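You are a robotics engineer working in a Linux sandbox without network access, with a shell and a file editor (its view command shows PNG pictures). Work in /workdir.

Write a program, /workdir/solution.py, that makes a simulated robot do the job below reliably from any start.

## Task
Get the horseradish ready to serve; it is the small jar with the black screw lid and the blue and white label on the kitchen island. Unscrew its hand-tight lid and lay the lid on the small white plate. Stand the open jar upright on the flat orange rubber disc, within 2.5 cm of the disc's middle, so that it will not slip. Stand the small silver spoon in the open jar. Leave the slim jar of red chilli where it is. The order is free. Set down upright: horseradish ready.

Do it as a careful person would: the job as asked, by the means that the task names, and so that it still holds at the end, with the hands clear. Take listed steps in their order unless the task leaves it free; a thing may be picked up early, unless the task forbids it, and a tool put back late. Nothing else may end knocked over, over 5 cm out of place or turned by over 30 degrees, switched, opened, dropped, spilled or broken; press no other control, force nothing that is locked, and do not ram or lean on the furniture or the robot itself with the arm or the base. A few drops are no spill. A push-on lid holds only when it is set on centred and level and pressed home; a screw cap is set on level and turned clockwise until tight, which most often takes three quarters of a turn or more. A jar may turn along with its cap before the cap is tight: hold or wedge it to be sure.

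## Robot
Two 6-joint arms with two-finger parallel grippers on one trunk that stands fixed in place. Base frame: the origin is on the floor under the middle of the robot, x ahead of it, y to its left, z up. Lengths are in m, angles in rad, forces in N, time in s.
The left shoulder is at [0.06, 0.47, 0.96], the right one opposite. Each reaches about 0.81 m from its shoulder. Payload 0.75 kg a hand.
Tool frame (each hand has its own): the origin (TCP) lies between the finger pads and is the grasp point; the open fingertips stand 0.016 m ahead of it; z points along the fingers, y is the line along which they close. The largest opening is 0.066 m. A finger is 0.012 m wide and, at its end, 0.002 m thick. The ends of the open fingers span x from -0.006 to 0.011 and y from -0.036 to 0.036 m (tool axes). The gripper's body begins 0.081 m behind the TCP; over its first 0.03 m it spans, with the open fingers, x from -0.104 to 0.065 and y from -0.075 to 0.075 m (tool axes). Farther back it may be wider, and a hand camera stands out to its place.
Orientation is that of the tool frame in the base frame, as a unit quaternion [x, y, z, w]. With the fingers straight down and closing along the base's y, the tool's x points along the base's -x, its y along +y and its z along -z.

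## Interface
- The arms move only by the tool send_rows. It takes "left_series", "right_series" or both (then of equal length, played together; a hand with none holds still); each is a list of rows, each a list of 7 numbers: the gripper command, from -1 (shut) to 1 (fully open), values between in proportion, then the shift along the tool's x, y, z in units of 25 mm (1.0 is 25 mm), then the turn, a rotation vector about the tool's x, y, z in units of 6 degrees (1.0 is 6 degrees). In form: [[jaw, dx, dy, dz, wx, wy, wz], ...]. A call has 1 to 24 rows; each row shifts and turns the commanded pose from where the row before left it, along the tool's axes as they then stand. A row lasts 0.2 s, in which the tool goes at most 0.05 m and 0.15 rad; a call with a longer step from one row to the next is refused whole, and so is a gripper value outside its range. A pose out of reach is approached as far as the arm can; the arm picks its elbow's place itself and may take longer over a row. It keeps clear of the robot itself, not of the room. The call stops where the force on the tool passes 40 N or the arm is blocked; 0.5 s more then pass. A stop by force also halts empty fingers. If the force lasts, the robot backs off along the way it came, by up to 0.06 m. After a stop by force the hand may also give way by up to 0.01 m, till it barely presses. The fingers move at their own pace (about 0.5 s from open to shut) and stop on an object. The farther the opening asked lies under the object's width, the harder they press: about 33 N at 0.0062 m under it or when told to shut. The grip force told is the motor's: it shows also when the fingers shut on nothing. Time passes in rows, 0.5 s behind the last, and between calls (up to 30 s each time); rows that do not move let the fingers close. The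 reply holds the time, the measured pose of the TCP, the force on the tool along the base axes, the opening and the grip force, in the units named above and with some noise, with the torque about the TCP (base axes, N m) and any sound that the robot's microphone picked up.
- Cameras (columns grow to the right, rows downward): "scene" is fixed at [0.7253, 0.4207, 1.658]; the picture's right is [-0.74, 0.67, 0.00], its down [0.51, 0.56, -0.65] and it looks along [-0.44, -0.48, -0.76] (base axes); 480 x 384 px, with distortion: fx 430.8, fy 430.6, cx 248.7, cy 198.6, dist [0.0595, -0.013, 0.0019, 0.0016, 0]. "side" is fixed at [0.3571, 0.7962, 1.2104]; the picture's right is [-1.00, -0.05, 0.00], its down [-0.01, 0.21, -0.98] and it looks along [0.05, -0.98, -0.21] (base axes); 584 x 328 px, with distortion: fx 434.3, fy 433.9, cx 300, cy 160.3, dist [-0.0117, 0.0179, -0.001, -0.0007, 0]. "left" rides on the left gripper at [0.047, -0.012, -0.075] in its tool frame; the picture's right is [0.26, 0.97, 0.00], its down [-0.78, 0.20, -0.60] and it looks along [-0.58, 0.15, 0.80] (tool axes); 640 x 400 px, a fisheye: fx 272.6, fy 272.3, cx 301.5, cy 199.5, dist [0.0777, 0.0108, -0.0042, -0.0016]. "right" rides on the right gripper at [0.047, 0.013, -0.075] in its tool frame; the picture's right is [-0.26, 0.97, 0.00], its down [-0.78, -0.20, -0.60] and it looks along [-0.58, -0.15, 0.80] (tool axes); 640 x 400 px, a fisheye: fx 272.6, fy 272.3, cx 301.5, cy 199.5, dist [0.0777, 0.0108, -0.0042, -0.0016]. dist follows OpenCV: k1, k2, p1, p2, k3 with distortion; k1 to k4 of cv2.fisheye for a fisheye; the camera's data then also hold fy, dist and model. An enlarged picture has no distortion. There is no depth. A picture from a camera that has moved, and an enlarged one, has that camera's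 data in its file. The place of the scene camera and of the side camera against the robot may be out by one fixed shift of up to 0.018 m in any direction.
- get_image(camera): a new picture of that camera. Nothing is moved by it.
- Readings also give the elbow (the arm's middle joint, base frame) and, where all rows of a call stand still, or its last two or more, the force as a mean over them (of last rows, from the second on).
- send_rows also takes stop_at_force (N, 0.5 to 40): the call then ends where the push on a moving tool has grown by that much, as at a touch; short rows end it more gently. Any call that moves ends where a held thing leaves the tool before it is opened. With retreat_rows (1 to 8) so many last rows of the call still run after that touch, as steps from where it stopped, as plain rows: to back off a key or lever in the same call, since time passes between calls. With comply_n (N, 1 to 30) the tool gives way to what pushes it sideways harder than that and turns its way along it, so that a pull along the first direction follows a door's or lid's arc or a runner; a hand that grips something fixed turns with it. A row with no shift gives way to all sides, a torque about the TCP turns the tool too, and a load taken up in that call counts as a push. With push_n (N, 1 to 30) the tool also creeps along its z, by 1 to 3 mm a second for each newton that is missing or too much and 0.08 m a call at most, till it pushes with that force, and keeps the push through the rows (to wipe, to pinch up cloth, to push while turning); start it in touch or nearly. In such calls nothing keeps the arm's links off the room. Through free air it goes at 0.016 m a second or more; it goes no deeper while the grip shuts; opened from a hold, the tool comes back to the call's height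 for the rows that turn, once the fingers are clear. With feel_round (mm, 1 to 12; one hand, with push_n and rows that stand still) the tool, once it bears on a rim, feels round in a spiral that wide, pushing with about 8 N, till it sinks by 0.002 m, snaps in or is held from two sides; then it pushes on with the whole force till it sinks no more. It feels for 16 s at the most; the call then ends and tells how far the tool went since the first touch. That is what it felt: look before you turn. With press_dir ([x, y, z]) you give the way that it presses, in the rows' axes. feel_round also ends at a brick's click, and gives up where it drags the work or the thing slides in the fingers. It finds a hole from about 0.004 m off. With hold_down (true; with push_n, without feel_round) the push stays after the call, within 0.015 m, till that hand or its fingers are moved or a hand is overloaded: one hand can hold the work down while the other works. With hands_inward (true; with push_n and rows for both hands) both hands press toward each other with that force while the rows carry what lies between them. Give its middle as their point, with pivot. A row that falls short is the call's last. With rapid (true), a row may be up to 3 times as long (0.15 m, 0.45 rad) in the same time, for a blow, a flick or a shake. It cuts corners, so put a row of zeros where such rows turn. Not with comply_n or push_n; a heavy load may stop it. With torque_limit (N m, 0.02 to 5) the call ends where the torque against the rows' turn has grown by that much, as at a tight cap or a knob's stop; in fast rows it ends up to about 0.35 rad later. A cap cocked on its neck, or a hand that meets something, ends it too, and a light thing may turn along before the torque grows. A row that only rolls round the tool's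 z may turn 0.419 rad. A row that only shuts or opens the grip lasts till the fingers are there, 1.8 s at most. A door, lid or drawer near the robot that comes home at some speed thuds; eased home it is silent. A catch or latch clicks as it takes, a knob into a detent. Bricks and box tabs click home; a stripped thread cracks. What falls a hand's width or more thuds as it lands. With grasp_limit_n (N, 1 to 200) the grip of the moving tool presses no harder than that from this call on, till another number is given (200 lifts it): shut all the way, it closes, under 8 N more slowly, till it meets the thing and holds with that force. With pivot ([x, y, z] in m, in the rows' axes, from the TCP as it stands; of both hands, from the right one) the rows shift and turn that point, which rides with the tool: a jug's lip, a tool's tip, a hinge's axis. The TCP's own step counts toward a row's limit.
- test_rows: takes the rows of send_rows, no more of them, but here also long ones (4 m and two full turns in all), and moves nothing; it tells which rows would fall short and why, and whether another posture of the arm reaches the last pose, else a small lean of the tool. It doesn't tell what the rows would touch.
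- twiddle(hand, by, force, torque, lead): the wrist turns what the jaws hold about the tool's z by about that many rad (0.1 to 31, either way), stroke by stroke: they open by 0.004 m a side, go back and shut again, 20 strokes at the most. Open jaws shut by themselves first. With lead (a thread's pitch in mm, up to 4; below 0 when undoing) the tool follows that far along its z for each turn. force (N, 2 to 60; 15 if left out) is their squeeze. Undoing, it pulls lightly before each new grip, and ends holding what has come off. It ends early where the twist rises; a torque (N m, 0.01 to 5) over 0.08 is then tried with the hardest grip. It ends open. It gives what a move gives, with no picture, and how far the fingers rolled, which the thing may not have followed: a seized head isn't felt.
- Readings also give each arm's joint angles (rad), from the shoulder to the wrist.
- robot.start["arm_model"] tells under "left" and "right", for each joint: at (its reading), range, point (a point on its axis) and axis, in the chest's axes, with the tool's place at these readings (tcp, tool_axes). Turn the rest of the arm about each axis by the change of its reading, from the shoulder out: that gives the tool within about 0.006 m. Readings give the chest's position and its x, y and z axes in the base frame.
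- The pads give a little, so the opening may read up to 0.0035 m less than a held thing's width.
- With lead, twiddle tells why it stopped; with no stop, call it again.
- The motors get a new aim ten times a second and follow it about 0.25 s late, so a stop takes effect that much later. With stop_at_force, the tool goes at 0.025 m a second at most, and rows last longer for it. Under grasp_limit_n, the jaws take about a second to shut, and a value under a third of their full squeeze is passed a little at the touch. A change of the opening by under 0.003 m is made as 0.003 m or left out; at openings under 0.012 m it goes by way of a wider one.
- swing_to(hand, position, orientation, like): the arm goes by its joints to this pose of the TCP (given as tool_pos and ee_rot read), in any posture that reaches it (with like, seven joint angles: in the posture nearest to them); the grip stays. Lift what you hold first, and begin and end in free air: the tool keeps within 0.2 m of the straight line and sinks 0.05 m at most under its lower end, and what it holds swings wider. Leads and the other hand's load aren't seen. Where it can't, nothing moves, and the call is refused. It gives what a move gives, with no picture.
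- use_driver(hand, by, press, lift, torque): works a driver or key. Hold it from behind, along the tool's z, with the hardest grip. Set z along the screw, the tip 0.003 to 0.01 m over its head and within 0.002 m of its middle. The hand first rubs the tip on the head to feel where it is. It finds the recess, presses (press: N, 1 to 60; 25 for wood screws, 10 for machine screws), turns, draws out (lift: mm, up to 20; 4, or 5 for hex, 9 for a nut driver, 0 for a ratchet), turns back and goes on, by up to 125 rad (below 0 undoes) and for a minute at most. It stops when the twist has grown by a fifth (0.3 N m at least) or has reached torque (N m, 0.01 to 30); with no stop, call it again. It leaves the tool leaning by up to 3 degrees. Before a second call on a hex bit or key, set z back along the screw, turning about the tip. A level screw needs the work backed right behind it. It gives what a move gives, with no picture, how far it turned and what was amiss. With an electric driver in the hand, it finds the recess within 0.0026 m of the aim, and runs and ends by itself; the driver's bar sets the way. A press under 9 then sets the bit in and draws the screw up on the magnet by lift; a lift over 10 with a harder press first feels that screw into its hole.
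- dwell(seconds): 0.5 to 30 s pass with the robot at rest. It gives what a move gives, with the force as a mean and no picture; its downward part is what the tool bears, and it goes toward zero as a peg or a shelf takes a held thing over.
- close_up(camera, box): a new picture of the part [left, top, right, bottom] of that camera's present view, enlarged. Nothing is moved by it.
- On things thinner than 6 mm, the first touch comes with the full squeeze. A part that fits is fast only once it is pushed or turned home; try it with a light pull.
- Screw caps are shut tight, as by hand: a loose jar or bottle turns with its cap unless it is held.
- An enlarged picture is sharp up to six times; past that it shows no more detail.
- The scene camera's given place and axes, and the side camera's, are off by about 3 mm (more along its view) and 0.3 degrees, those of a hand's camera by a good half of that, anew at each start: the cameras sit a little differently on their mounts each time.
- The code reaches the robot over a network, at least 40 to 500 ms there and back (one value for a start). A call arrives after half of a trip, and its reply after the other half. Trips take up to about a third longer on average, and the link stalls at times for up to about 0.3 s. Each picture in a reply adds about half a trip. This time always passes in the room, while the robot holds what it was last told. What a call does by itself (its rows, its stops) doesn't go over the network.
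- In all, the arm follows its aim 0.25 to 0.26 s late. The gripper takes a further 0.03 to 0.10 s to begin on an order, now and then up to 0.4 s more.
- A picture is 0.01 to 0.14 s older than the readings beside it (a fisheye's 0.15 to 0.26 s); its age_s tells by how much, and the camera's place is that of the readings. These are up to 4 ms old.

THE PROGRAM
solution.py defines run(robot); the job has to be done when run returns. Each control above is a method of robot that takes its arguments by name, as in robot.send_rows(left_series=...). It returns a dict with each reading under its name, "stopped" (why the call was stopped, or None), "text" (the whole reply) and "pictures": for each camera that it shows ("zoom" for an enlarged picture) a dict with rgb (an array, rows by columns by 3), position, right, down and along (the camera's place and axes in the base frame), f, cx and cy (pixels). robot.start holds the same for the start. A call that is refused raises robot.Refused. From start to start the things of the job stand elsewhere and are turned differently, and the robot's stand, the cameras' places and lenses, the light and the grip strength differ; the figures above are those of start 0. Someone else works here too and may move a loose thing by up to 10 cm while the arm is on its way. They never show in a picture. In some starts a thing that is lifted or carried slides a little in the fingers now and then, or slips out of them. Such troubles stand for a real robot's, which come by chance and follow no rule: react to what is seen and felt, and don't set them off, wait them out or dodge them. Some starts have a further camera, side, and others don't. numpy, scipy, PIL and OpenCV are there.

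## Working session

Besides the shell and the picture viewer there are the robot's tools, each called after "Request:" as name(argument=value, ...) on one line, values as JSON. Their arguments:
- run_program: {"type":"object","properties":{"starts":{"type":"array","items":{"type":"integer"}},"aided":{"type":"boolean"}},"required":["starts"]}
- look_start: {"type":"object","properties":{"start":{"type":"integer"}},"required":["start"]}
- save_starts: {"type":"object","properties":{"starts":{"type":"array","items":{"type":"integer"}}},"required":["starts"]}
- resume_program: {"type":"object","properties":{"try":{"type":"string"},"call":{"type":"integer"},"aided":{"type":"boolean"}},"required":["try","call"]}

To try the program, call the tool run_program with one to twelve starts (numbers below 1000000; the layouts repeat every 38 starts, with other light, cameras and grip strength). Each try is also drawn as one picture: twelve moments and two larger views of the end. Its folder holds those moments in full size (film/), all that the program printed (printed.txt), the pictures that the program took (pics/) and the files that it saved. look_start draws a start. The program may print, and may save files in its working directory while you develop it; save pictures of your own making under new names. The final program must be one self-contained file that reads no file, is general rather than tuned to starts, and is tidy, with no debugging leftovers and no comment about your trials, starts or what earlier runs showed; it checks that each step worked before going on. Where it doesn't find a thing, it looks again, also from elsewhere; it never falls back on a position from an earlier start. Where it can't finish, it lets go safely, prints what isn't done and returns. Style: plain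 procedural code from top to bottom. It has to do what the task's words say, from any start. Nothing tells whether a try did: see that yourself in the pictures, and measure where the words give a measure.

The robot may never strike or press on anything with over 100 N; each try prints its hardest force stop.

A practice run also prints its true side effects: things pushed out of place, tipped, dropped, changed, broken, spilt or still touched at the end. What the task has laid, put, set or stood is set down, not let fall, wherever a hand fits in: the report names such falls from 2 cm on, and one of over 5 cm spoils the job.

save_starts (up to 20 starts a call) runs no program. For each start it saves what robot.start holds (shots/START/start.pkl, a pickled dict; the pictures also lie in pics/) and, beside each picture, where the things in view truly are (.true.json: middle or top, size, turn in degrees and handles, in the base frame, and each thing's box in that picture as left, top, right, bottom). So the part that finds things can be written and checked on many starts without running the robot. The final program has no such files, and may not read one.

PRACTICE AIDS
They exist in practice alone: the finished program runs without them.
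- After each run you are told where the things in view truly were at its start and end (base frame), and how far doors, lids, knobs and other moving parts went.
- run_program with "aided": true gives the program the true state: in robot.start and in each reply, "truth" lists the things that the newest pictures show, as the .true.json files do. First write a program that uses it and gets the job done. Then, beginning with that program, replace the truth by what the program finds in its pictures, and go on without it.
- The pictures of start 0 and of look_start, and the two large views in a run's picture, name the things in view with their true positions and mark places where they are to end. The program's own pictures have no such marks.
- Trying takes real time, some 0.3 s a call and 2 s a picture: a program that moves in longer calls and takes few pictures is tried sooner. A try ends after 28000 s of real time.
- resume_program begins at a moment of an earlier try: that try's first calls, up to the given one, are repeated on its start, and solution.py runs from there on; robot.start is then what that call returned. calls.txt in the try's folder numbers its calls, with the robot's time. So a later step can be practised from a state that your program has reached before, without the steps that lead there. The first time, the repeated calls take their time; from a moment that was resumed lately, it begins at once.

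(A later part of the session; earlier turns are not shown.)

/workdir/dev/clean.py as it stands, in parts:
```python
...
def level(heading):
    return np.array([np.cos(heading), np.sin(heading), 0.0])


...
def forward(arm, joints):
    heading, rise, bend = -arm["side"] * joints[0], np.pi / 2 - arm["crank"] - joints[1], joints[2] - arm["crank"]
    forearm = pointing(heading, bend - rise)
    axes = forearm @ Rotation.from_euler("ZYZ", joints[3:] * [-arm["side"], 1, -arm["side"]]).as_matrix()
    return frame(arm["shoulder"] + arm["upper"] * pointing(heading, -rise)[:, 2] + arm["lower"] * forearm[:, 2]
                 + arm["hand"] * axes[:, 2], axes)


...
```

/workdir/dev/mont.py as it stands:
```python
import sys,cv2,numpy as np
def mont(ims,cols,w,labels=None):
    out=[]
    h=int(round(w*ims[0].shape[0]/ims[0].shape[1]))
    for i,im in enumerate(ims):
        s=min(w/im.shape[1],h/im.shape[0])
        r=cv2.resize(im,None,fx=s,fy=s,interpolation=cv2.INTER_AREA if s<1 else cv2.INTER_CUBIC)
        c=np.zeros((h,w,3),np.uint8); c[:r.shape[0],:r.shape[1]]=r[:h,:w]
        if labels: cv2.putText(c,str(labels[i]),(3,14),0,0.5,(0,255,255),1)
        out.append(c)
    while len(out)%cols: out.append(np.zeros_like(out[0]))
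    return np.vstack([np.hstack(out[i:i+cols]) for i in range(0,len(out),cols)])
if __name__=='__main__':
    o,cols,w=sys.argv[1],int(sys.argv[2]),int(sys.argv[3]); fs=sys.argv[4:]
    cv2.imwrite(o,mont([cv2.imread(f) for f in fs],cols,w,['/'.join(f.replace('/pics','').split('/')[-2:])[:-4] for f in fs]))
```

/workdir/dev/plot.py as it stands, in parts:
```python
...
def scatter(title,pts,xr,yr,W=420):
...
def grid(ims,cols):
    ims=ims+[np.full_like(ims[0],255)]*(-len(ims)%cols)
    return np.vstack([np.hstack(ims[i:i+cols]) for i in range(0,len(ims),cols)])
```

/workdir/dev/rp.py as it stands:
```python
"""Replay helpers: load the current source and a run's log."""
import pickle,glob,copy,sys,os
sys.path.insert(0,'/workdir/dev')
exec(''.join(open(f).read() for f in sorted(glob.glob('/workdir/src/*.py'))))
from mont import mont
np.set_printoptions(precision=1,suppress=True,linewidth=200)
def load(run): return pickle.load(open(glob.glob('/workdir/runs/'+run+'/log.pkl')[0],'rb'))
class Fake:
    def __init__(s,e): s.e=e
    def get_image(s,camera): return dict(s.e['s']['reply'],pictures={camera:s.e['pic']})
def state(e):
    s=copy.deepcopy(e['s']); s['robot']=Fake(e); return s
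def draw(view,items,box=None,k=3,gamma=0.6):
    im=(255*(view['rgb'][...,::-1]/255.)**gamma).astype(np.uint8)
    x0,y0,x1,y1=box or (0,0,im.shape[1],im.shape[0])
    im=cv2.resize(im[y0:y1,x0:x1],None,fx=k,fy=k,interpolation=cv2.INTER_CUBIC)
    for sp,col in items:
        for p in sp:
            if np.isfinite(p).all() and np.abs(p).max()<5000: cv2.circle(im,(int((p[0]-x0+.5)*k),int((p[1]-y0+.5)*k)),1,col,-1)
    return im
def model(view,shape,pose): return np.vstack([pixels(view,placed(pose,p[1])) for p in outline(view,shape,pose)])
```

Request:
run_program(starts=[3,4,7,9,10,17,21,27,8,11,12,13], aided=true)

```text
start 3: the program ran to its end; ended at 351 s after 140 calls; force stops 0; side effects: none; picture: runs/010_start3/film.png
truly, at the start (base frame, m): horseradish jar middle [0.42, -0.1, 0.943], turned 180.0 degrees; rubber jar ring middle [0.563, -0.052, 0.901], turned 132.0 degrees; coffee spoon middle [0.47, 0.19, 0.903], turned -90.0 degrees; mustard jar top [0.42, -0.1, 0.904], turned 180.0 degrees; lid middle [0.42, -0.1, 0.983], turned 180.0 degrees; small plate middle [0.49, -0.24, 0.911], turned 180.0 degrees
truly, at the end (base frame, m): horseradish jar middle [0.564, -0.053, 0.946], turned -161.0 degrees; rubber jar ring middle [0.563, -0.052, 0.901], turned 132.0 degrees; coffee spoon middle [0.567, -0.058, 0.966], turned 125.0 degrees; mustard jar top [0.564, -0.053, 0.907], turned -161.0 degrees; lid middle [0.494, -0.239, 0.911], turned 119.0 degrees; small plate middle [0.49, -0.24, 0.911], turned 180.0 degrees; herb jar middle [0.7, 0.1, 0.942], turned 180.0 degrees
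truly, parts that move: right stool seat slides from 0 (shut) to 140 (open) mm: 135 at the start, 135 to 135 on the way, 135 at the end
== lid_to_plate #5; == jar_to_disc #65; == spoon_to_jar #83; close_in -> False; == spoon_to_jar #94; calls 140 real 1510 s cpu 97

start 4: the program ran to its end; ended at 314 s after 135 calls; force stops 0; side effects: none; picture: runs/010_start4/film.png
truly, at the start (base frame, m): horseradish jar middle [0.42, -0.1, 0.943], turned -180.0 degrees; rubber jar ring middle [0.599, 0.091, 0.901], turned -132.0 degrees; coffee spoon middle [0.47, 0.19, 0.903], turned -90.0 degrees; mustard jar top [0.42, -0.1, 0.904], turned -180.0 degrees; lid middle [0.42, -0.1, 0.983], turned 180.0 degrees; small plate middle [0.49, -0.24, 0.911], turned -180.0 degrees
truly, at the end (base frame, m): horseradish jar middle [0.599, 0.09, 0.946], turned -179.0 degrees; rubber jar ring middle [0.599, 0.091, 0.901], turned -132.0 degrees; coffee spoon middle [0.606, 0.077, 0.974], turned 108.0 degrees; mustard jar top [0.599, 0.09, 0.907], turned -179.0 degrees; lid middle [0.488, -0.239, 0.911], turned 117.0 degrees; small plate middle [0.49, -0.24, 0.911], turned 180.0 degrees; herb jar middle [0.7, 0.1, 0.942], turned -180.0 degrees
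truly, parts that move: right stool seat slides from 0 (shut) to 140 (open) mm: 135 at the start, 135 to 135 on the way, 135 at the end
== lid_to_plate #5; == jar_to_disc #68; == spoon_to_jar #90; calls 135 real 1415 s cpu 84

start 7: the program ran to its end; ended at 323 s after 138 calls; force stops 0; side effects: none; picture: runs/010_start7/film.png
truly, at the start (base frame, m): horseradish jar middle [0.42, -0.1, 0.943], turned -180.0 degrees; rubber jar ring middle [0.432, 0.005, 0.901], turned -25.0 degrees; coffee spoon middle [0.47, 0.19, 0.903], turned -90.0 degrees; mustard jar top [0.42, -0.1, 0.904], turned -180.0 degrees; lid middle [0.42, -0.1, 0.983], turned 180.0 degrees; small plate middle [0.49, -0.24, 0.911], turned -180.0 degrees
truly, at the end (base frame, m): horseradish jar middle [0.434, 0.005, 0.946], turned -180.0 degrees; rubber jar ring middle [0.431, 0.007, 0.901], turned -24.0 degrees; coffee spoon middle [0.44, -0.008, 0.974], turned 108.0 degrees; mustard jar top [0.434, 0.005, 0.907], turned -180.0 degrees; lid middle [0.49, -0.245, 0.911], turned 118.0 degrees; small plate middle [0.49, -0.24, 0.911], turned -180.0 degrees; herb jar middle [0.7, 0.1, 0.942], turned -180.0 degrees
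truly, parts that move: right stool seat slides from 0 (shut) to 140 (open) mm: 135 at the start, 135 to 135 on the way, 135 at the end
== lid_to_plate #5; == jar_to_disc #74; == spoon_to_jar #90; == find left spoon #133; calls 138 real 1416 s cpu 98

start 9: the program ran to its end; ended at 381 s after 174 calls; force stops 0; side effects: none; picture: runs/010_start9/film.png
truly, at the start (base frame, m): horseradish jar middle [0.52, -0.1, 0.943], turned 180.0 degrees; rubber jar ring middle [0.63, 0.008, 0.901], turned 163.0 degrees; coffee spoon middle [0.57, 0.19, 0.903], turned -90.0 degrees; mustard jar top [0.52, -0.1, 0.904], turned 180.0 degrees; lid middle [0.52, -0.1, 0.983], turned 180.0 degrees
truly, at the end (base frame, m): horseradish jar middle [0.63, 0.006, 0.946], turned -162.0 degrees; rubber jar ring middle [0.63, 0.008, 0.901], turned 163.0 degrees; coffee spoon middle [0.637, -0.006, 0.973], turned 79.0 degrees; mustard jar top [0.63, 0.006, 0.907], turned -162.0 degrees; lid middle [0.592, -0.241, 0.911], turned 102.0 degrees; small plate middle [0.59, -0.24, 0.911], turned 180.0 degrees
truly, parts that move: right stool seat slides from 0 (shut) to 140 (open) mm: 135 at the start, 135 to 135 on the way, 135 at the end
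== lid_to_plate #6; == jar_to_disc #90; == spoon_to_jar #111; close_in -> False; == find left spoon #122; == spoon_to_jar #123; calls 174 real 1585 s cpu 110

start 10: the program ran to its end; ended at 307 s after 137 calls; force stops 2, the hardest at 40 N; side effects: none; picture: runs/010_start10/film.png
truly, at the start (base frame, m): horseradish jar middle [0.47, -0.15, 0.943], turned 180.0 degrees; rubber jar ring middle [0.579, -0.081, 0.901], turned 35.0 degrees; coffee spoon middle [0.52, 0.14, 0.903], turned -90.0 degrees; mustard jar top [0.47, -0.15, 0.904], turned 180.0 degrees; lid middle [0.47, -0.15, 0.983], turned 180.0 degrees; small plate middle [0.54, -0.29, 0.911], turned 180.0 degrees
truly, at the end (base frame, m): horseradish jar middle [0.579, -0.084, 0.946], turned -158.0 degrees; rubber jar ring middle [0.579, -0.081, 0.901], turned 35.0 degrees; coffee spoon middle [0.575, -0.081, 0.967], turned -59.0 degrees; mustard jar top [0.579, -0.084, 0.907], turned -158.0 degrees; lid middle [0.539, -0.292, 0.911], turned 91.0 degrees; small plate middle [0.539, -0.291, 0.911], turned 180.0 degrees; herb jar middle [0.75, 0.05, 0.942], turned 180.0 degrees
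truly, parts that move: right stool seat slides from 0 (shut) to 140 (open) mm: 135 at the start, 135 to 135 on the way, 135 at the end
== lid_to_plate #5; == jar_to_disc #71; >> #77 STOP row 5 (left hand): the force on the tool passed its limit at 40; >> #81 STOP row 4 (left hand): the force on the tool passed its limit at 40; == spoon_to_jar #88; calls 137 real 1316 s cpu 85

start 17: the program ran to its end; ended at 331 s after 139 calls; force stops 0; side effects: none; picture: runs/010_start17/film.png
truly, at the start (base frame, m): horseradish jar middle [0.42, 0.0, 0.943], turned 180.0 degrees; rubber jar ring middle [0.567, 0.072, 0.901], turned -121.0 degrees; coffee spoon middle [0.47, 0.29, 0.903], turned -90.0 degrees; mustard jar top [0.42, 0.0, 0.904], turned 180.0 degrees; lid middle [0.42, 0.0, 0.983], turned 180.0 degrees; small plate middle [0.49, -0.14, 0.911], turned 180.0 degrees; herb jar middle [0.7, 0.2, 0.942], turned 180.0 degrees
truly, at the end (base frame, m): horseradish jar middle [0.569, 0.071, 0.946], turned -162.0 degrees; rubber jar ring middle [0.567, 0.072, 0.901], turned -121.0 degrees; coffee spoon middle [0.57, 0.075, 0.967], turned -110.0 degrees; mustard jar top [0.569, 0.071, 0.907], turned -162.0 degrees; lid middle [0.487, -0.141, 0.911], turned 121.0 degrees; small plate middle [0.491, -0.139, 0.911], turned -180.0 degrees; herb jar middle [0.7, 0.2, 0.942], turned 180.0 degrees
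truly, parts that move: right stool seat slides from 0 (shut) to 140 (open) mm: 135 at the start, 135 to 135 on the way, 135 at the end
== find right jar #5; == lid_to_plate #10; == jar_to_disc #80; == spoon_to_jar #96; calls 139 real 1435 s cpu 90

start 21: the program ran to its end; ended at 324 s after 140 calls; force stops 0; side effects: none; picture: runs/010_start21/film.png
truly, at the start (base frame, m): horseradish jar middle [0.42, -0.05, 0.943], turned -180.0 degrees; rubber jar ring middle [0.52, 0.079, 0.901], turned -20.0 degrees; coffee spoon middle [0.47, 0.24, 0.903], turned -90.0 degrees; mustard jar top [0.42, -0.05, 0.904], turned -180.0 degrees; lid middle [0.42, -0.05, 0.983], turned 180.0 degrees; small plate middle [0.49, -0.19, 0.911], turned -180.0 degrees; herb jar middle [0.7, 0.15, 0.942], turned -180.0 degrees
truly, at the end (base frame, m): horseradish jar middle [0.521, 0.078, 0.946], turned -180.0 degrees; rubber jar ring middle [0.52, 0.079, 0.901], turned -20.0 degrees; coffee spoon middle [0.523, 0.074, 0.966], turned 120.0 degrees; mustard jar top [0.521, 0.078, 0.907], turned -180.0 degrees; lid middle [0.49, -0.189, 0.911], turned 119.0 degrees; small plate middle [0.49, -0.19, 0.911], turned 180.0 degrees; herb jar middle [0.7, 0.15, 0.942], turned -180.0 degrees
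truly, parts that move: right stool seat slides from 0 (shut) to 140 (open) mm: 135 at the start, 135 to 135 on the way, 135 at the end
== lid_to_plate #5; == jar_to_disc #75; == spoon_to_jar #93; calls 140 real 1378 s cpu 83

start 27: the program ran to its end; ended at 330 s after 149 calls; force stops 0; side effects: none; picture: runs/010_start27/film.png
truly, at the start (base frame, m): horseradish jar middle [0.47, -0.1, 0.943], turned 180.0 degrees; rubber jar ring middle [0.616, -0.048, 0.901], turned -67.0 degrees; coffee spoon middle [0.52, 0.19, 0.903], turned -90.0 degrees; mustard jar top [0.47, -0.1, 0.904], turned 180.0 degrees; lid middle [0.47, -0.1, 0.983], turned 180.0 degrees
truly, at the end (base frame, m): horseradish jar middle [0.619, -0.048, 0.946], turned -127.0 degrees; rubber jar ring middle [0.616, -0.048, 0.901], turned -67.0 degrees; coffee spoon middle [0.616, -0.043, 0.967], turned -52.0 degrees; mustard jar top [0.619, -0.048, 0.907], turned -127.0 degrees; lid middle [0.543, -0.243, 0.911], turned 100.0 degrees; small plate middle [0.54, -0.24, 0.911], turned 180.0 degrees; herb jar middle [0.75, 0.1, 0.942], turned 180.0 degrees
truly, parts that move: right stool seat slides from 0 (shut) to 140 (open) mm: 135 at the start, 135 to 135 on the way, 135 at the end
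== lid_to_plate #6; == jar_to_disc #73; == spoon_to_jar #92; close_in -> False; == spoon_to_jar #102; calls 149 real 1406 s cpu 99

start 8: the program ran to its end; ended at 488 s after 195 calls; force stops 0; side effects: none; picture: runs/010_start8/film.png
truly, at the start (base frame, m): horseradish jar middle [0.42, -0.1, 0.943], turned -180.0 degrees; rubber jar ring middle [0.599, 0.127, 0.901], turned 88.0 degrees; coffee spoon middle [0.47, 0.19, 0.903], turned -90.0 degrees; mustard jar top [0.42, -0.1, 0.904], turned -180.0 degrees; lid middle [0.42, -0.1, 0.983], turned 180.0 degrees; small plate middle [0.49, -0.24, 0.911], turned -180.0 degrees
truly, at the end (base frame, m): horseradish jar middle [0.601, 0.127, 0.946], turned 180.0 degrees; rubber jar ring middle [0.599, 0.127, 0.901], turned 88.0 degrees; coffee spoon middle [0.643, 0.1, 0.903], turned 72.0 degrees; mustard jar top [0.601, 0.127, 0.907], turned 180.0 degrees; lid middle [0.49, -0.238, 0.911], turned 120.0 degrees; small plate middle [0.49, -0.24, 0.911], turned 180.0 degrees; herb jar middle [0.7, 0.1, 0.942], turned 180.0 degrees
truly, parts that move: right stool seat slides from 0 (shut) to 140 (open) mm: 135 at the start, 135 to 135 on the way, 135 at the end
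Not done: the spoon is not in the jar.
== lid_to_plate #5; == jar_to_disc #65; == spoon_to_jar #83; == find left spoon #129; == jar_to_disc #146; == fetch_jar #146; close_in -> False; == spoon_to_jar #155; close_in -> False; == spoon_to_jar #165; close_in -> False; == spoon_to_jar #175; close_in -> False; == spoon_to_jar #185; close_in -> False; calls 195 real 1932 s cpu 177

start 11: the program ran to its end; ended at 322 s after 131 calls; force stops 0; side effects: none; picture: runs/010_start11/film.png
truly, at the start (base frame, m): horseradish jar middle [0.42, -0.1, 0.943], turned -180.0 degrees; rubber jar ring middle [0.615, -0.012, 0.901], turned -62.0 degrees; coffee spoon middle [0.47, 0.19, 0.903], turned -90.0 degrees; mustard jar top [0.42, -0.1, 0.904], turned -180.0 degrees; lid middle [0.42, -0.1, 0.983], turned 180.0 degrees; small plate middle [0.49, -0.24, 0.911], turned -180.0 degrees
truly, at the end (base frame, m): horseradish jar middle [0.616, -0.014, 0.946], turned -149.0 degrees; rubber jar ring middle [0.615, -0.012, 0.901], turned -62.0 degrees; coffee spoon middle [0.62, -0.017, 0.967], turned 128.0 degrees; mustard jar top [0.616, -0.014, 0.907], turned -149.0 degrees; lid middle [0.492, -0.24, 0.911], turned 116.0 degrees; small plate middle [0.49, -0.24, 0.911], turned 180.0 degrees; herb jar middle [0.7, 0.1, 0.942], turned -180.0 degrees
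truly, parts that move: right stool seat slides from 0 (shut) to 140 (open) mm: 135 at the start, 135 to 135 on the way, 135 at the end
== lid_to_plate #5; == jar_to_disc #70; == spoon_to_jar #87; calls 131 real 1358 s cpu 80

start 12: the program ran to its end; ended at 373 s after 148 calls; force stops 0; side effects: none; picture: runs/010_start12/film.png
truly, at the start (base frame, m): horseradish jar middle [0.42, -0.1, 0.943], turned -180.0 degrees; rubber jar ring middle [0.439, 0.031, 0.901], turned 3.0 degrees; coffee spoon middle [0.47, 0.19, 0.903], turned -90.0 degrees; mustard jar top [0.42, -0.1, 0.904], turned -180.0 degrees; lid middle [0.42, -0.1, 0.983], turned 180.0 degrees; small plate middle [0.49, -0.24, 0.911], turned -180.0 degrees
truly, at the end (base frame, m): horseradish jar middle [0.438, 0.03, 0.946], turned -179.0 degrees; rubber jar ring middle [0.439, 0.031, 0.901], turned 3.0 degrees; coffee spoon middle [0.438, 0.026, 0.966], turned 92.0 degrees; mustard jar top [0.438, 0.03, 0.907], turned -179.0 degrees; lid middle [0.488, -0.239, 0.911], turned 116.0 degrees; small plate middle [0.488, -0.241, 0.911], turned 180.0 degrees; herb jar middle [0.7, 0.1, 0.942], turned -180.0 degrees
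truly, parts that move: right stool seat slides from 0 (shut) to 140 (open) mm: 135 at the start, 135 to 135 on the way, 135 at the end
== lid_to_plate #5; == jar_to_disc #80; == spoon_to_jar #96; == find left spoon #143; calls 148 real 1563 s cpu 94

start 13: the program ran to its end; ended at 293 s after 136 calls; force stops 0; side effects: none; picture: runs/010_start13/film.png
truly, at the start (base frame, m): horseradish jar middle [0.42, -0.1, 0.943], turned 180.0 degrees; rubber jar ring middle [0.517, -0.042, 0.901], turned -174.0 degrees; coffee spoon middle [0.47, 0.19, 0.903], turned -90.0 degrees; mustard jar top [0.42, -0.1, 0.904], turned 180.0 degrees; lid middle [0.42, -0.1, 0.983], turned 180.0 degrees; small plate middle [0.49, -0.24, 0.911], turned 180.0 degrees
truly, at the end (base frame, m): horseradish jar middle [0.519, -0.044, 0.946], turned -177.0 degrees; rubber jar ring middle [0.517, -0.042, 0.901], turned -174.0 degrees; coffee spoon middle [0.525, -0.056, 0.973], turned 104.0 degrees; mustard jar top [0.519, -0.044, 0.907], turned -177.0 degrees; lid middle [0.49, -0.237, 0.911], turned 117.0 degrees; small plate middle [0.491, -0.239, 0.911], turned -180.0 degrees; herb jar middle [0.7, 0.1, 0.942], turned 180.0 degrees
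truly, parts that move: right stool seat slides from 0 (shut) to 140 (open) mm: 135 at the start, 135 to 135 on the way, 135 at the end
== lid_to_plate #5; == jar_to_disc #69; == spoon_to_jar #86; calls 136 real 1310 s cpu 87
```

```bash
cd /workdir; grep -H "MOVED" runs/010_*/log.txt | cut -c10-140 | tr -s ' '; echo; sed -n '/== spoon_to_jar #83/,/== spoon_to_jar #165/p' runs/010_start8/log.txt | grep -vE "^ +#|settle" | cut -c1-190
```

```text
start17/log.txt: ** #130 spoon MOVED [578.0 62.0 973.0] [570.0 75.0 967.0] yaw -110.0 tilt 119
start27/log.txt: ** #95 spoon MOVED [520.0 190.0 903.0] [533.0 269.0 903.0] yaw -90.0 tilt 0
start3/log.txt: ** #86 spoon MOVED [470.0 190.0 903.0] [429.0 230.0 903.0] yaw -90.0 tilt 0
start9/log.txt: ** #114 spoon MOVED [570.0 190.0 903.0] [517.0 248.0 903.0] yaw -92.0 tilt 0

== spoon_to_jar #83
   plan_spoon_way -> 1.00 -60.0 0.0
   plan_spoon_way -> 1.00 -60.0 0.0
   plan_spoon_way -> 1.00 -60.0 0.0
   plan_spoon_way -> 1.00 -60.0 0.0
L31 #85 t200 l | spoon+86 | inn[-0.9 -1.4 -0.4 -0.0 0.1 -0.2] ERR jar[5.0 2.4 0.5] t0
L32 #87 t203 l | spoon+94 | inn[0.5 -0.1 -0.1 -0.0 0.1 -0.0] ERR jar[5.1 2.4 0.5] t0
   close_in -> True
L33 #94 t214 l | spoon+91 | inn[0.0 0.0 0.1 -0.0 0.0 -0.0] ERR jar[5.1 2.4 0.5] t0
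   shut_on -> True
L34 #97 t218 l |  | inn[0.0 0.0 0.0 0.0 0.0 0.0] ERR jar[5.1 2.4 0.5] t0 spoon[5.2 1.5 0.7] t0
   still_holds -> True
   plan_spoon_way -> 1.00 -60.0 0.0
L35 #98 t218 r | plate+90 disc+66 ojar+24/53/46 lid+72 chill+56 | inn[0.1 -0.0 -0.0 0.0 -0.1 -0.0] ERR jar[39.0 53.4 -3.0] t0 spoon[5.2 1.5 0.7] t0
L36 #101 t232 l | plate+79 lid-31 | inn[-1.3 -1.1 0.6 0.1 0.2 -0.6] ERR jar[39.0 53.6 -3.0] t0 spoon[2.8 -0.0 2.0] t89
   still_holds -> True
L37 #102 t232 r | plate+96 disc+67 ojar+22/51/32 lid+80 spoon+51 chill+51 | inn[0.1 -0.0 0.0 0.0 -0.0 -0.0] ERR jar[39.4 53.6 -3.0] t0 spoon[2.4 0.3 3.4] t89
   plan_spoon_way -> 1.00 -60.0 0.0
L38 #103 t232 r | plate+98 disc+70 ojar+29/51/35 lid+80 spoon+51 chill+53 | inn[0.0 0.0 -0.0 -0.0 -0.0 -0.0] ERR jar[39.6 53.9 -3.0] t0 spoon[2.4 0.2 3.7] t89
L39 #105 t241 l | plate+81 lid-33 | inn[0.0 0.0 0.4 0.0 0.1 0.0] ERR jar[39.5 54.0 -3.0] t0 spoon[2.9 0.4 3.9] t89
   still_holds -> True
L40 #106 t241 r | plate+92 disc+73 ojar+28/48/42 lid+68 spoon+60 chill-47 | inn[0.0 -0.0 0.0 0.0 -0.0 0.0] ERR jar[39.5 54.2 -3.0] t0 spoon[3.0 0.2 4.0] t89
L41 #109 t248 l | plate+85 lid- | inn[-0.0 -0.2 0.0 0.1 -0.1 -0.0] ERR jar[39.5 54.3 -3.0] t0 spoon[2.7 0.0 4.1] t89
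   still_holds -> True
L42 #110 t248 r | plate+90 disc+67 ojar+34/46/32 lid+77 spoon+70 chill+54 | inn[-0.1 -0.1 -0.1 0.0 -0.0 0.0] ERR jar[39.7 54.6 -3.0] t0 spoon[1.9 -0.1 3.2] t89
L43 #111 t248 s | plate+66 disc-23 ojar- lid+57 spoon-22 chill-34 |  ERR jar[39.6 54.6 -3.0] t0 spoon[2.9 0.0 3.2] t89
L44 #114 t257 l | plate+76 lid- | inn[0.0 -0.1 0.2 0.0 0.1 0.0] ERR jar[39.6 54.7 -3.0] t0 spoon[3.0 -0.3 4.0] t89
   still_holds -> True
L45 #115 t257 r | plate+85 disc+68 ojar+24/54/33 lid+73 spoon+67 chill+52 | inn[-0.0 0.0 -0.1 -0.0 -0.0 0.0] ERR jar[39.5 54.8 -3.0] t0 spoon[2.9 -0.0 2.8] t89
L46 #116 t257 s | plate+66 disc-27 ojar- lid+55 spoon-31 chill-31 |  ERR jar[39.5 54.8 -3.0] t0 spoon[2.9 -0.0 2.9] t89
L47 #119 t268 r | plate+90 disc+61 ojar+30/51/24 lid+78 spoon+49 chill+52 | inn[0.1 -0.1 0.0 0.0 0.0 0.0] ERR jar[39.6 54.9 -3.0] t0 spoon[2.9 -0.8 3.6] t90
L48 #123 t276 l | plate+69 disc+74 ojar-2/0/23 lid-31 chill+65 handle 0.00 | inn[-0.3 2.6 -2.2 -0.1 0.3 0.2] ERR jar[39.7 53.7 -3.0] t0
L49 #124 t276 r | plate+90 disc+53 ojar+31/54/44 lid+68 chill+54 handle 0.01 | inn[-0.0 -0.0 -0.1 -0.0 -0.0 -0.0] ERR jar[39.8 53.8 -3.0] t0
== survey #124
L51 #125 t276 s | plate+67 disc+55 ojar- lid-47 chill-38 handle 0.00 |  ERR jar[39.7 53.7 -3.0] t0
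L52 #126 t276 r | plate+85 disc+58 ojar+31/58/31 lid+72 chill+58 handle 0.01 | inn[0.1 0.0 -0.0 -0.0 0.0 -0.0] ERR jar[39.6 53.8 -3.0] t0
L53 #129 t294 l | disc+68 ojar- chill-37 handle 0.00 | inn[-0.5 0.6 -0.2 0.1 0.2 0.0] ERR jar[39.5 53.8 -3.0] t0
== find left spoon #129
L54 #130 t294 l MISSED {'spoon'} | disc+68 ojar- chill-39 spoon-17 handle 0.00 | inn[-0.1 -0.1 0.2 0.0 0.0 -0.0] ERR jar[39.5 53.9 -3.0] t0
L55 #131 t294 r MISSED {'spoon'} | plate+96 disc+73 ojar+27/49/37 lid+73 chill+52 spoon-18 handle 0.00 | inn[-0.0 0.0 -0.1 0.0 -0.0 0.0] ERR jar[39.4 53.8 -3.0] t0
L56 #133 t305 l MISSED {'spoon'} | ojar- handle 0.00 | inn[0.0 0.0 0.0 0.0 0.0 0.0] ERR jar[39.4 53.8 -3.0] t0
L57 #135 t311 r MISSED {'spoon'} | plate+91 lid+65 handle 0.00 | inn[2.3 1.2 -1.1 -0.3 -0.2 -0.2] ERR jar[38.6 53.5 -3.1] t0
L58 #137 t318 l MISSED {'spoon'} | plate+77 disc+68 ojar- lid+62 chill+58 spoon-23 handle 0.01 | inn[-0.9 2.4 1.7 -0.0 -0.1 -1.0] ERR jar[38.3 53.1 -3.1] t0
L59 #139 t327 r MISSED {'spoon'} | plate+96 disc+91 lid+77 spoon-18 handle 0.00 | inn[-0.9 1.0 2.3 -0.1 0.1 0.2] ERR jar[38.0 52.8 -3.1] t0
L60 #141 t334 l MISSED {'spoon'} | plate+75 disc+72 ojar- lid+50 chill- spoon-21 handle 0.00 | inn[-0.3 -0.6 0.4 0.0 0.4 -0.0] ERR jar[38.0 52.6 -3.1] t0
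L61 #143 t341 r MISSED {'spoon'} | plate+92 disc+66 ojar-14/35/13 lid+71 spoon- handle 0.21 | inn[-0.6 -2.7 -0.3 -0.1 0.4 0.1] ERR jar[37.7 52.2 -3.1] t0
L62 #144 t341 s | plate+66 disc+68 ojar- lid-47 chill-31 spoon+79 handle 0.03 |  ERR jar[37.6 52.2 -3.1] t0
== jar_to_disc #146
== fetch_jar #146
L63 #148 t360 l | disc+70 ojar+46/49/20 spoon-35 chill+62 | inn[2.1 0.8 -1.6 -0.2 -0.0 0.7] ERR jar[5.0 -7.1 -2.9] t0
   close_in -> False
== survey #151
L65 #152 t367 s | plate+67 disc+65 ojar+43/51/25 lid+57 spoon+80 chill-38 |  ERR jar[4.2 -2.4 -2.7] t0
L66 #153 t367 r | plate+94 disc+68 ojar+38/13/53 lid+82 spoon+53 chill+54 | inn[-0.0 1.3 -1.0 -0.1 -0.2 -0.3] ERR jar[3.7 -0.5 -2.2] t0
L67 #155 t377 l | disc+67 ojar+64/46/59 spoon-43 chill-46 | inn[0.4 -1.1 -2.7 -0.1 0.0 -0.2] ERR jar[3.7 -0.6 -2.1] t0
== spoon_to_jar #155
   plan_spoon_way -> 1.00 -60.0 0.0
   plan_spoon_way -> 1.00 -60.0 0.0
   plan_spoon_way -> 1.00 -60.0 0.0
   plan_spoon_way -> 1.00 -60.0 0.0
L68 #158 t387 l MISSED {'spoon'} |  | inn[0.0 0.0 0.0 0.0 0.0 0.0] ERR jar[3.7 -0.6 -2.1] t0
   close_in -> False
== survey #160
L70 #161 t393 s | plate+66 disc+67 ojar+52/43/22 lid+57 spoon+67 chill-41 |  ERR jar[3.7 -0.6 -2.1] t0
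L71 #162 t393 r | plate+96 disc+70 ojar-28/11/44 lid+67 spoon+50 chill-47 | inn[0.0 -0.2 0.2 0.1 0.0 0.0] ERR jar[3.7 -0.5 -2.1] t0
L72 #165 t404 l | disc+72 ojar+63/54/70 spoon-39 chill+48 | inn[-0.9 -1.0 -2.2 -0.2 -0.3 0.3] ERR jar[3.8 -0.5 -2.0] t0
== spoon_to_jar #165
```

View /workdir/runs/010_start8/film.png

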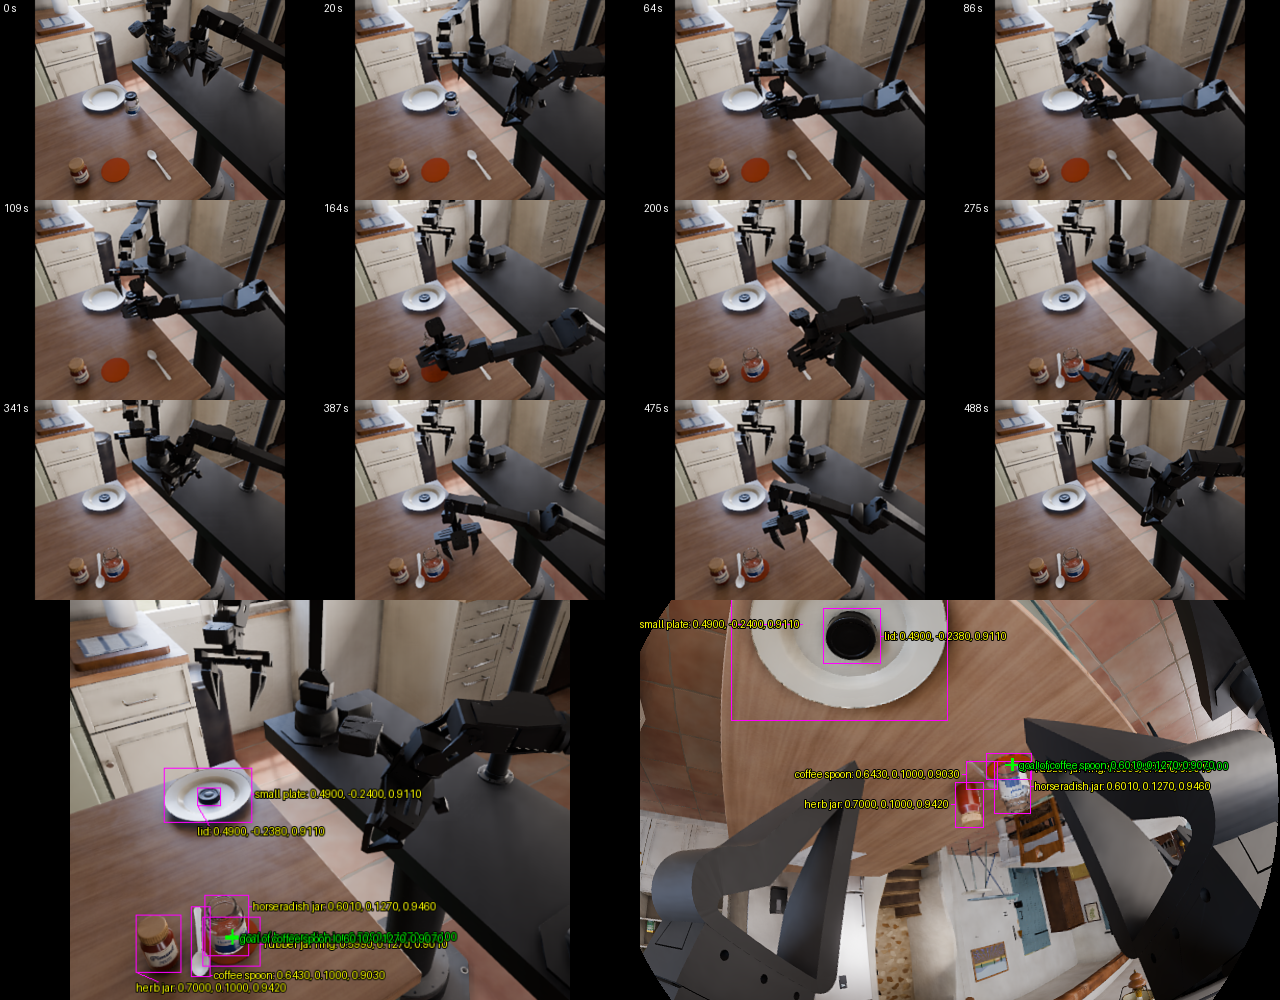

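```bash
cd /workdir/dev; export OMP_NUM_THREADS=1; cat ov2.py | head -40; python3 ov2.py o1.png 2 500 010_start8:35:jar 010_start8:66:jar 010_start8:68 010_start8:67 2>&1 | tail -3
```

```text
"""ov2.py out cols width run:index[:box] ... overlays the estimates after each look (green) and the matched edges (red ok / blue refused)."""
from rp import *
from p1 import truth
K=0
def overlay(e,box=None,k=1,raw=False):
    s=state(e); v=make_view(s,e['camera'],e['pic']); s['pose']=e['after']; s['holder']=e['holder']; items=[]
    for n in BULK:
        if known(s,n) and not raw:
            P=np.linalg.inv(camera_pose(s,v))@where(s,n)
            if P[2,3]>0.01: items.append((model(v,shape_of(s,n),P),(0,255,0)))
    if not raw: items+=[(f['spots'],(0,0,255) if ok else (255,80,0)) for n,ok,f in e['fits'] if f]
    if isinstance(box,str):
        if not known(s,box): s['pose']=dict(s['pose']); s['holder']=dict(s['holder']); s['pose'][box]=frame(truth(K)[box]); s['holder'][box]=None
        P=np.linalg.inv(camera_pose(s,v))@where(s,box); sp=model(v,shape_of(s,box),P); c=(sp.min(0)+sp.max(0))/2; h=max(np.ptp(sp,axis=0).max()*0.7,30)
        H,W=v['usable'].shape; h=int(min(h,H/2)); x=int(np.clip(c[0],h,W-h)); y=int(np.clip(c[1],h,H-h)); box=(x-h,y-h,x+h,y+h); k=k*400/(2*h)
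    return draw(v,items,box,k,0.8)
if __name__=='__main__':
    if os.path.exists(sys.argv[1]): os.remove(sys.argv[1])
    ims=[]; labs=[]; cache={}; w=int(sys.argv[3])
    for a in sys.argv[4:]:
        raw=a.endswith('!'); p=a.rstrip('!').split(':')
        if p[0] not in cache: cache[p[0]]=pickle.load(open('replay_%s.pkl'%p[0][1:],'rb')) if p[0][0]=='r' else load(p[0].replace('_','_start'))
        K=int(p[0].split('_')[1])
        for i in p[1].split(','):
            if (int(i) not in cache[p[0]] if isinstance(cache[p[0]],dict) else 'pic' not in cache[p[0]][int(i)]): continue
            ims.append(overlay(cache[p[0]][int(i)],p[2] if len(p)>2 else None,w/400 if len(p)>2 else w/640,raw)); labs.append(p[0]+':'+i)
    cv2.imwrite(sys.argv[1],mont(ims,int(sys.argv[2]),w,labs))
    def load(run): return pickle.load(open(glob.glob('/workdir/runs/'+run+'/log.pkl')[0],'rb'))
                                           ~~~~~~~~~~~~~~~~~~~~~~~~~~~~~~~~~~~~~~~~~~^^^
IndexError: list index out of range
```

```bash
cd /workdir/dev; export OMP_NUM_THREADS=1; cat plot.py | head -30; cat > m1.py <<'E'
from rp import *
np.set_printoptions(precision=1,suppress=True,linewidth=200)
rows=[]
for f in sorted(glob.glob('/workdir/runs/010_*/moves.pkl')):
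    M=pickle.load(open(f,'rb')); e=[x for x in load(f.split('/')[-2]) if 'step' in x][0]; arms=e['s']['arm']
    for m in M:
        if 'aims' in m and m['ok'] and not m['touching']:
            rows.append(dict(m,run=f.split('/')[-2],arm=arms[m['hand']]))
pickle.dump(rows,open('m1.pkl','wb'))
print(len(rows))
E=np.array([(forward(m['arm'],m['after'])[:3,3]-forward(m['arm'],m['goal'])[:3,3])*1000 for m in rows])
D=np.array([np.linalg.norm(forward(m['arm'],m['before'])[:3,3]-forward(m['arm'],m['goal'])[:3,3]) for m in rows])
for lo,hi in((0,.005),(.005,.015),(.015,.06),(.06,1)):
    k=(D>=lo)&(D<hi); print(lo,hi,k.sum(),'mean',E[k].mean(0),'sd',E[k].std(0),'z pct',np.percentile(E[k,2],[0,2,10,50,90,98,100]))
E
python3 m1.py
```

```text
import cv2,numpy as np
def scatter(title,pts,xr,yr,W=420):
    im=np.full((W,W,3),255,np.uint8); m=28
    X=lambda x:int(m+(np.clip(x,*xr)-xr[0])/(xr[1]-xr[0])*(W-m-8)); Y=lambda y:int(W-m-(np.clip(y,*yr)-yr[0])/(yr[1]-yr[0])*(W-2*m))
    for t in np.linspace(0,1,11):
        x=xr[0]+t*(xr[1]-xr[0]); y=yr[0]+t*(yr[1]-yr[0])
        cv2.line(im,(X(x),m),(X(x),W-m),(225,)*3); cv2.line(im,(m,Y(y)),(W-8,Y(y)),(225,)*3)
        cv2.putText(im,'%.2g'%x,(X(x)-8,W-10),0,.35,(0,0,0)); cv2.putText(im,'%.2g'%y,(1,Y(y)+3),0,.35,(0,0,0))
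    cv2.putText(im,title,(m,18),0,.5,(0,0,0))
    for x,y,col,mk in pts:
        if np.isfinite(x+y): cv2.drawMarker(im,(X(x),Y(y)),col,mk,7,1)
    return im
def grid(ims,cols):
    ims=ims+[np.full_like(ims[0],255)]*(-len(ims)%cols)
    return np.vstack([np.hstack(ims[i:i+cols]) for i in range(0,len(ims),cols)])
661
0 0.005 269 mean [-0.  -0.1 -0.4] sd [0.9 0.8 1.9] z pct [-8.9 -4.5 -2.8 -0.2  1.5  3.4  4.7]
0.005 0.015 53 mean [ 0.1 -0.1 -0.5] sd [0.9 0.9 2.1] z pct [-6.5 -5.1 -4.   0.   1.   3.5  5. ]
0.015 0.06 99 mean [-0.1 -0.3 -0. ] sd [1.1 1.1 1.8] z pct [-5.9 -4.1 -2.1 -0.1  1.9  3.9  4.4]
0.06 1 240 mean [-1.   0.1  0.9] sd [2.2 1.9 7.1] z pct [-36.5 -24.8  -4.3   1.7   8.2   9.7  11.6]
```

```bash
cd /workdir/dev; export OMP_NUM_THREADS=1; sed -i "s/p\[0\].replace('_','_start')/p[0] if 'start' in p[0] else p[0].replace('_','_start')/; s/K=int(p\[0\].split('_')\[1\])/K=int(p[0].split('_')[1].replace('start',''))/" ov2.py; python3 ov2.py o1.png 4 320 010_8:35,66,67:jar 010_8:68 2>&1 | tail -3
cat > m2.py <<'E'
from rp import *
from plot import *
rows=pickle.load(open('m1.pkl','rb'))
def reach(m,q):
    arm=m['arm']; P=forward(arm,q); rise=np.pi/2-arm['crank']-q[1]; d=level(-arm['side']*q[0])
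    el=arm['upper']*np.cos(rise); wr=(P[:3,3]-arm['hand']*P[:3,2]-arm['shoulder'])@d; hd=(P[:3,3]-0.09*P[:3,2]-arm['shoulder'])@d
    return el,wr,hd
ims=[]
for j,yr in((1,(-80,20)),(2,(-40,10)),(4,(-20,10)),(0,(-15,15)),(3,(-15,15)),(5,(-15,15))):
    pts=[]
    for m in rows:
        A=m['aims']; d=m['after'][j]-m['before'][j]
        if len(A)<5: continue
        last=A[-4,j]-A[max(len(A)-7,0),j]
        if abs(d)<0.004 or abs(last)<0.002: continue
        el,wr,hd=reach(m,m['after']); x={1:hd,2:hd-el,4:(hd-wr)*5}.get(j,hd)
        col=((255,0,0) if last>0 else (0,0,255)) if 'jar' not in m['load'] else ((255,200,0) if last>0 else (0,170,255))
        pts.append((x,1000*(A[-2,j]-m['after'][j]),col,cv2.MARKER_CROSS if m['hand']=='left' else cv2.MARKER_DIAMOND))
    ims.append(scatter('j%d'%j,pts,(0,.8),yr))
cv2.imwrite('m1.png',grid(ims,3))
E
python3 m2.py
```

```text
(no output)
```

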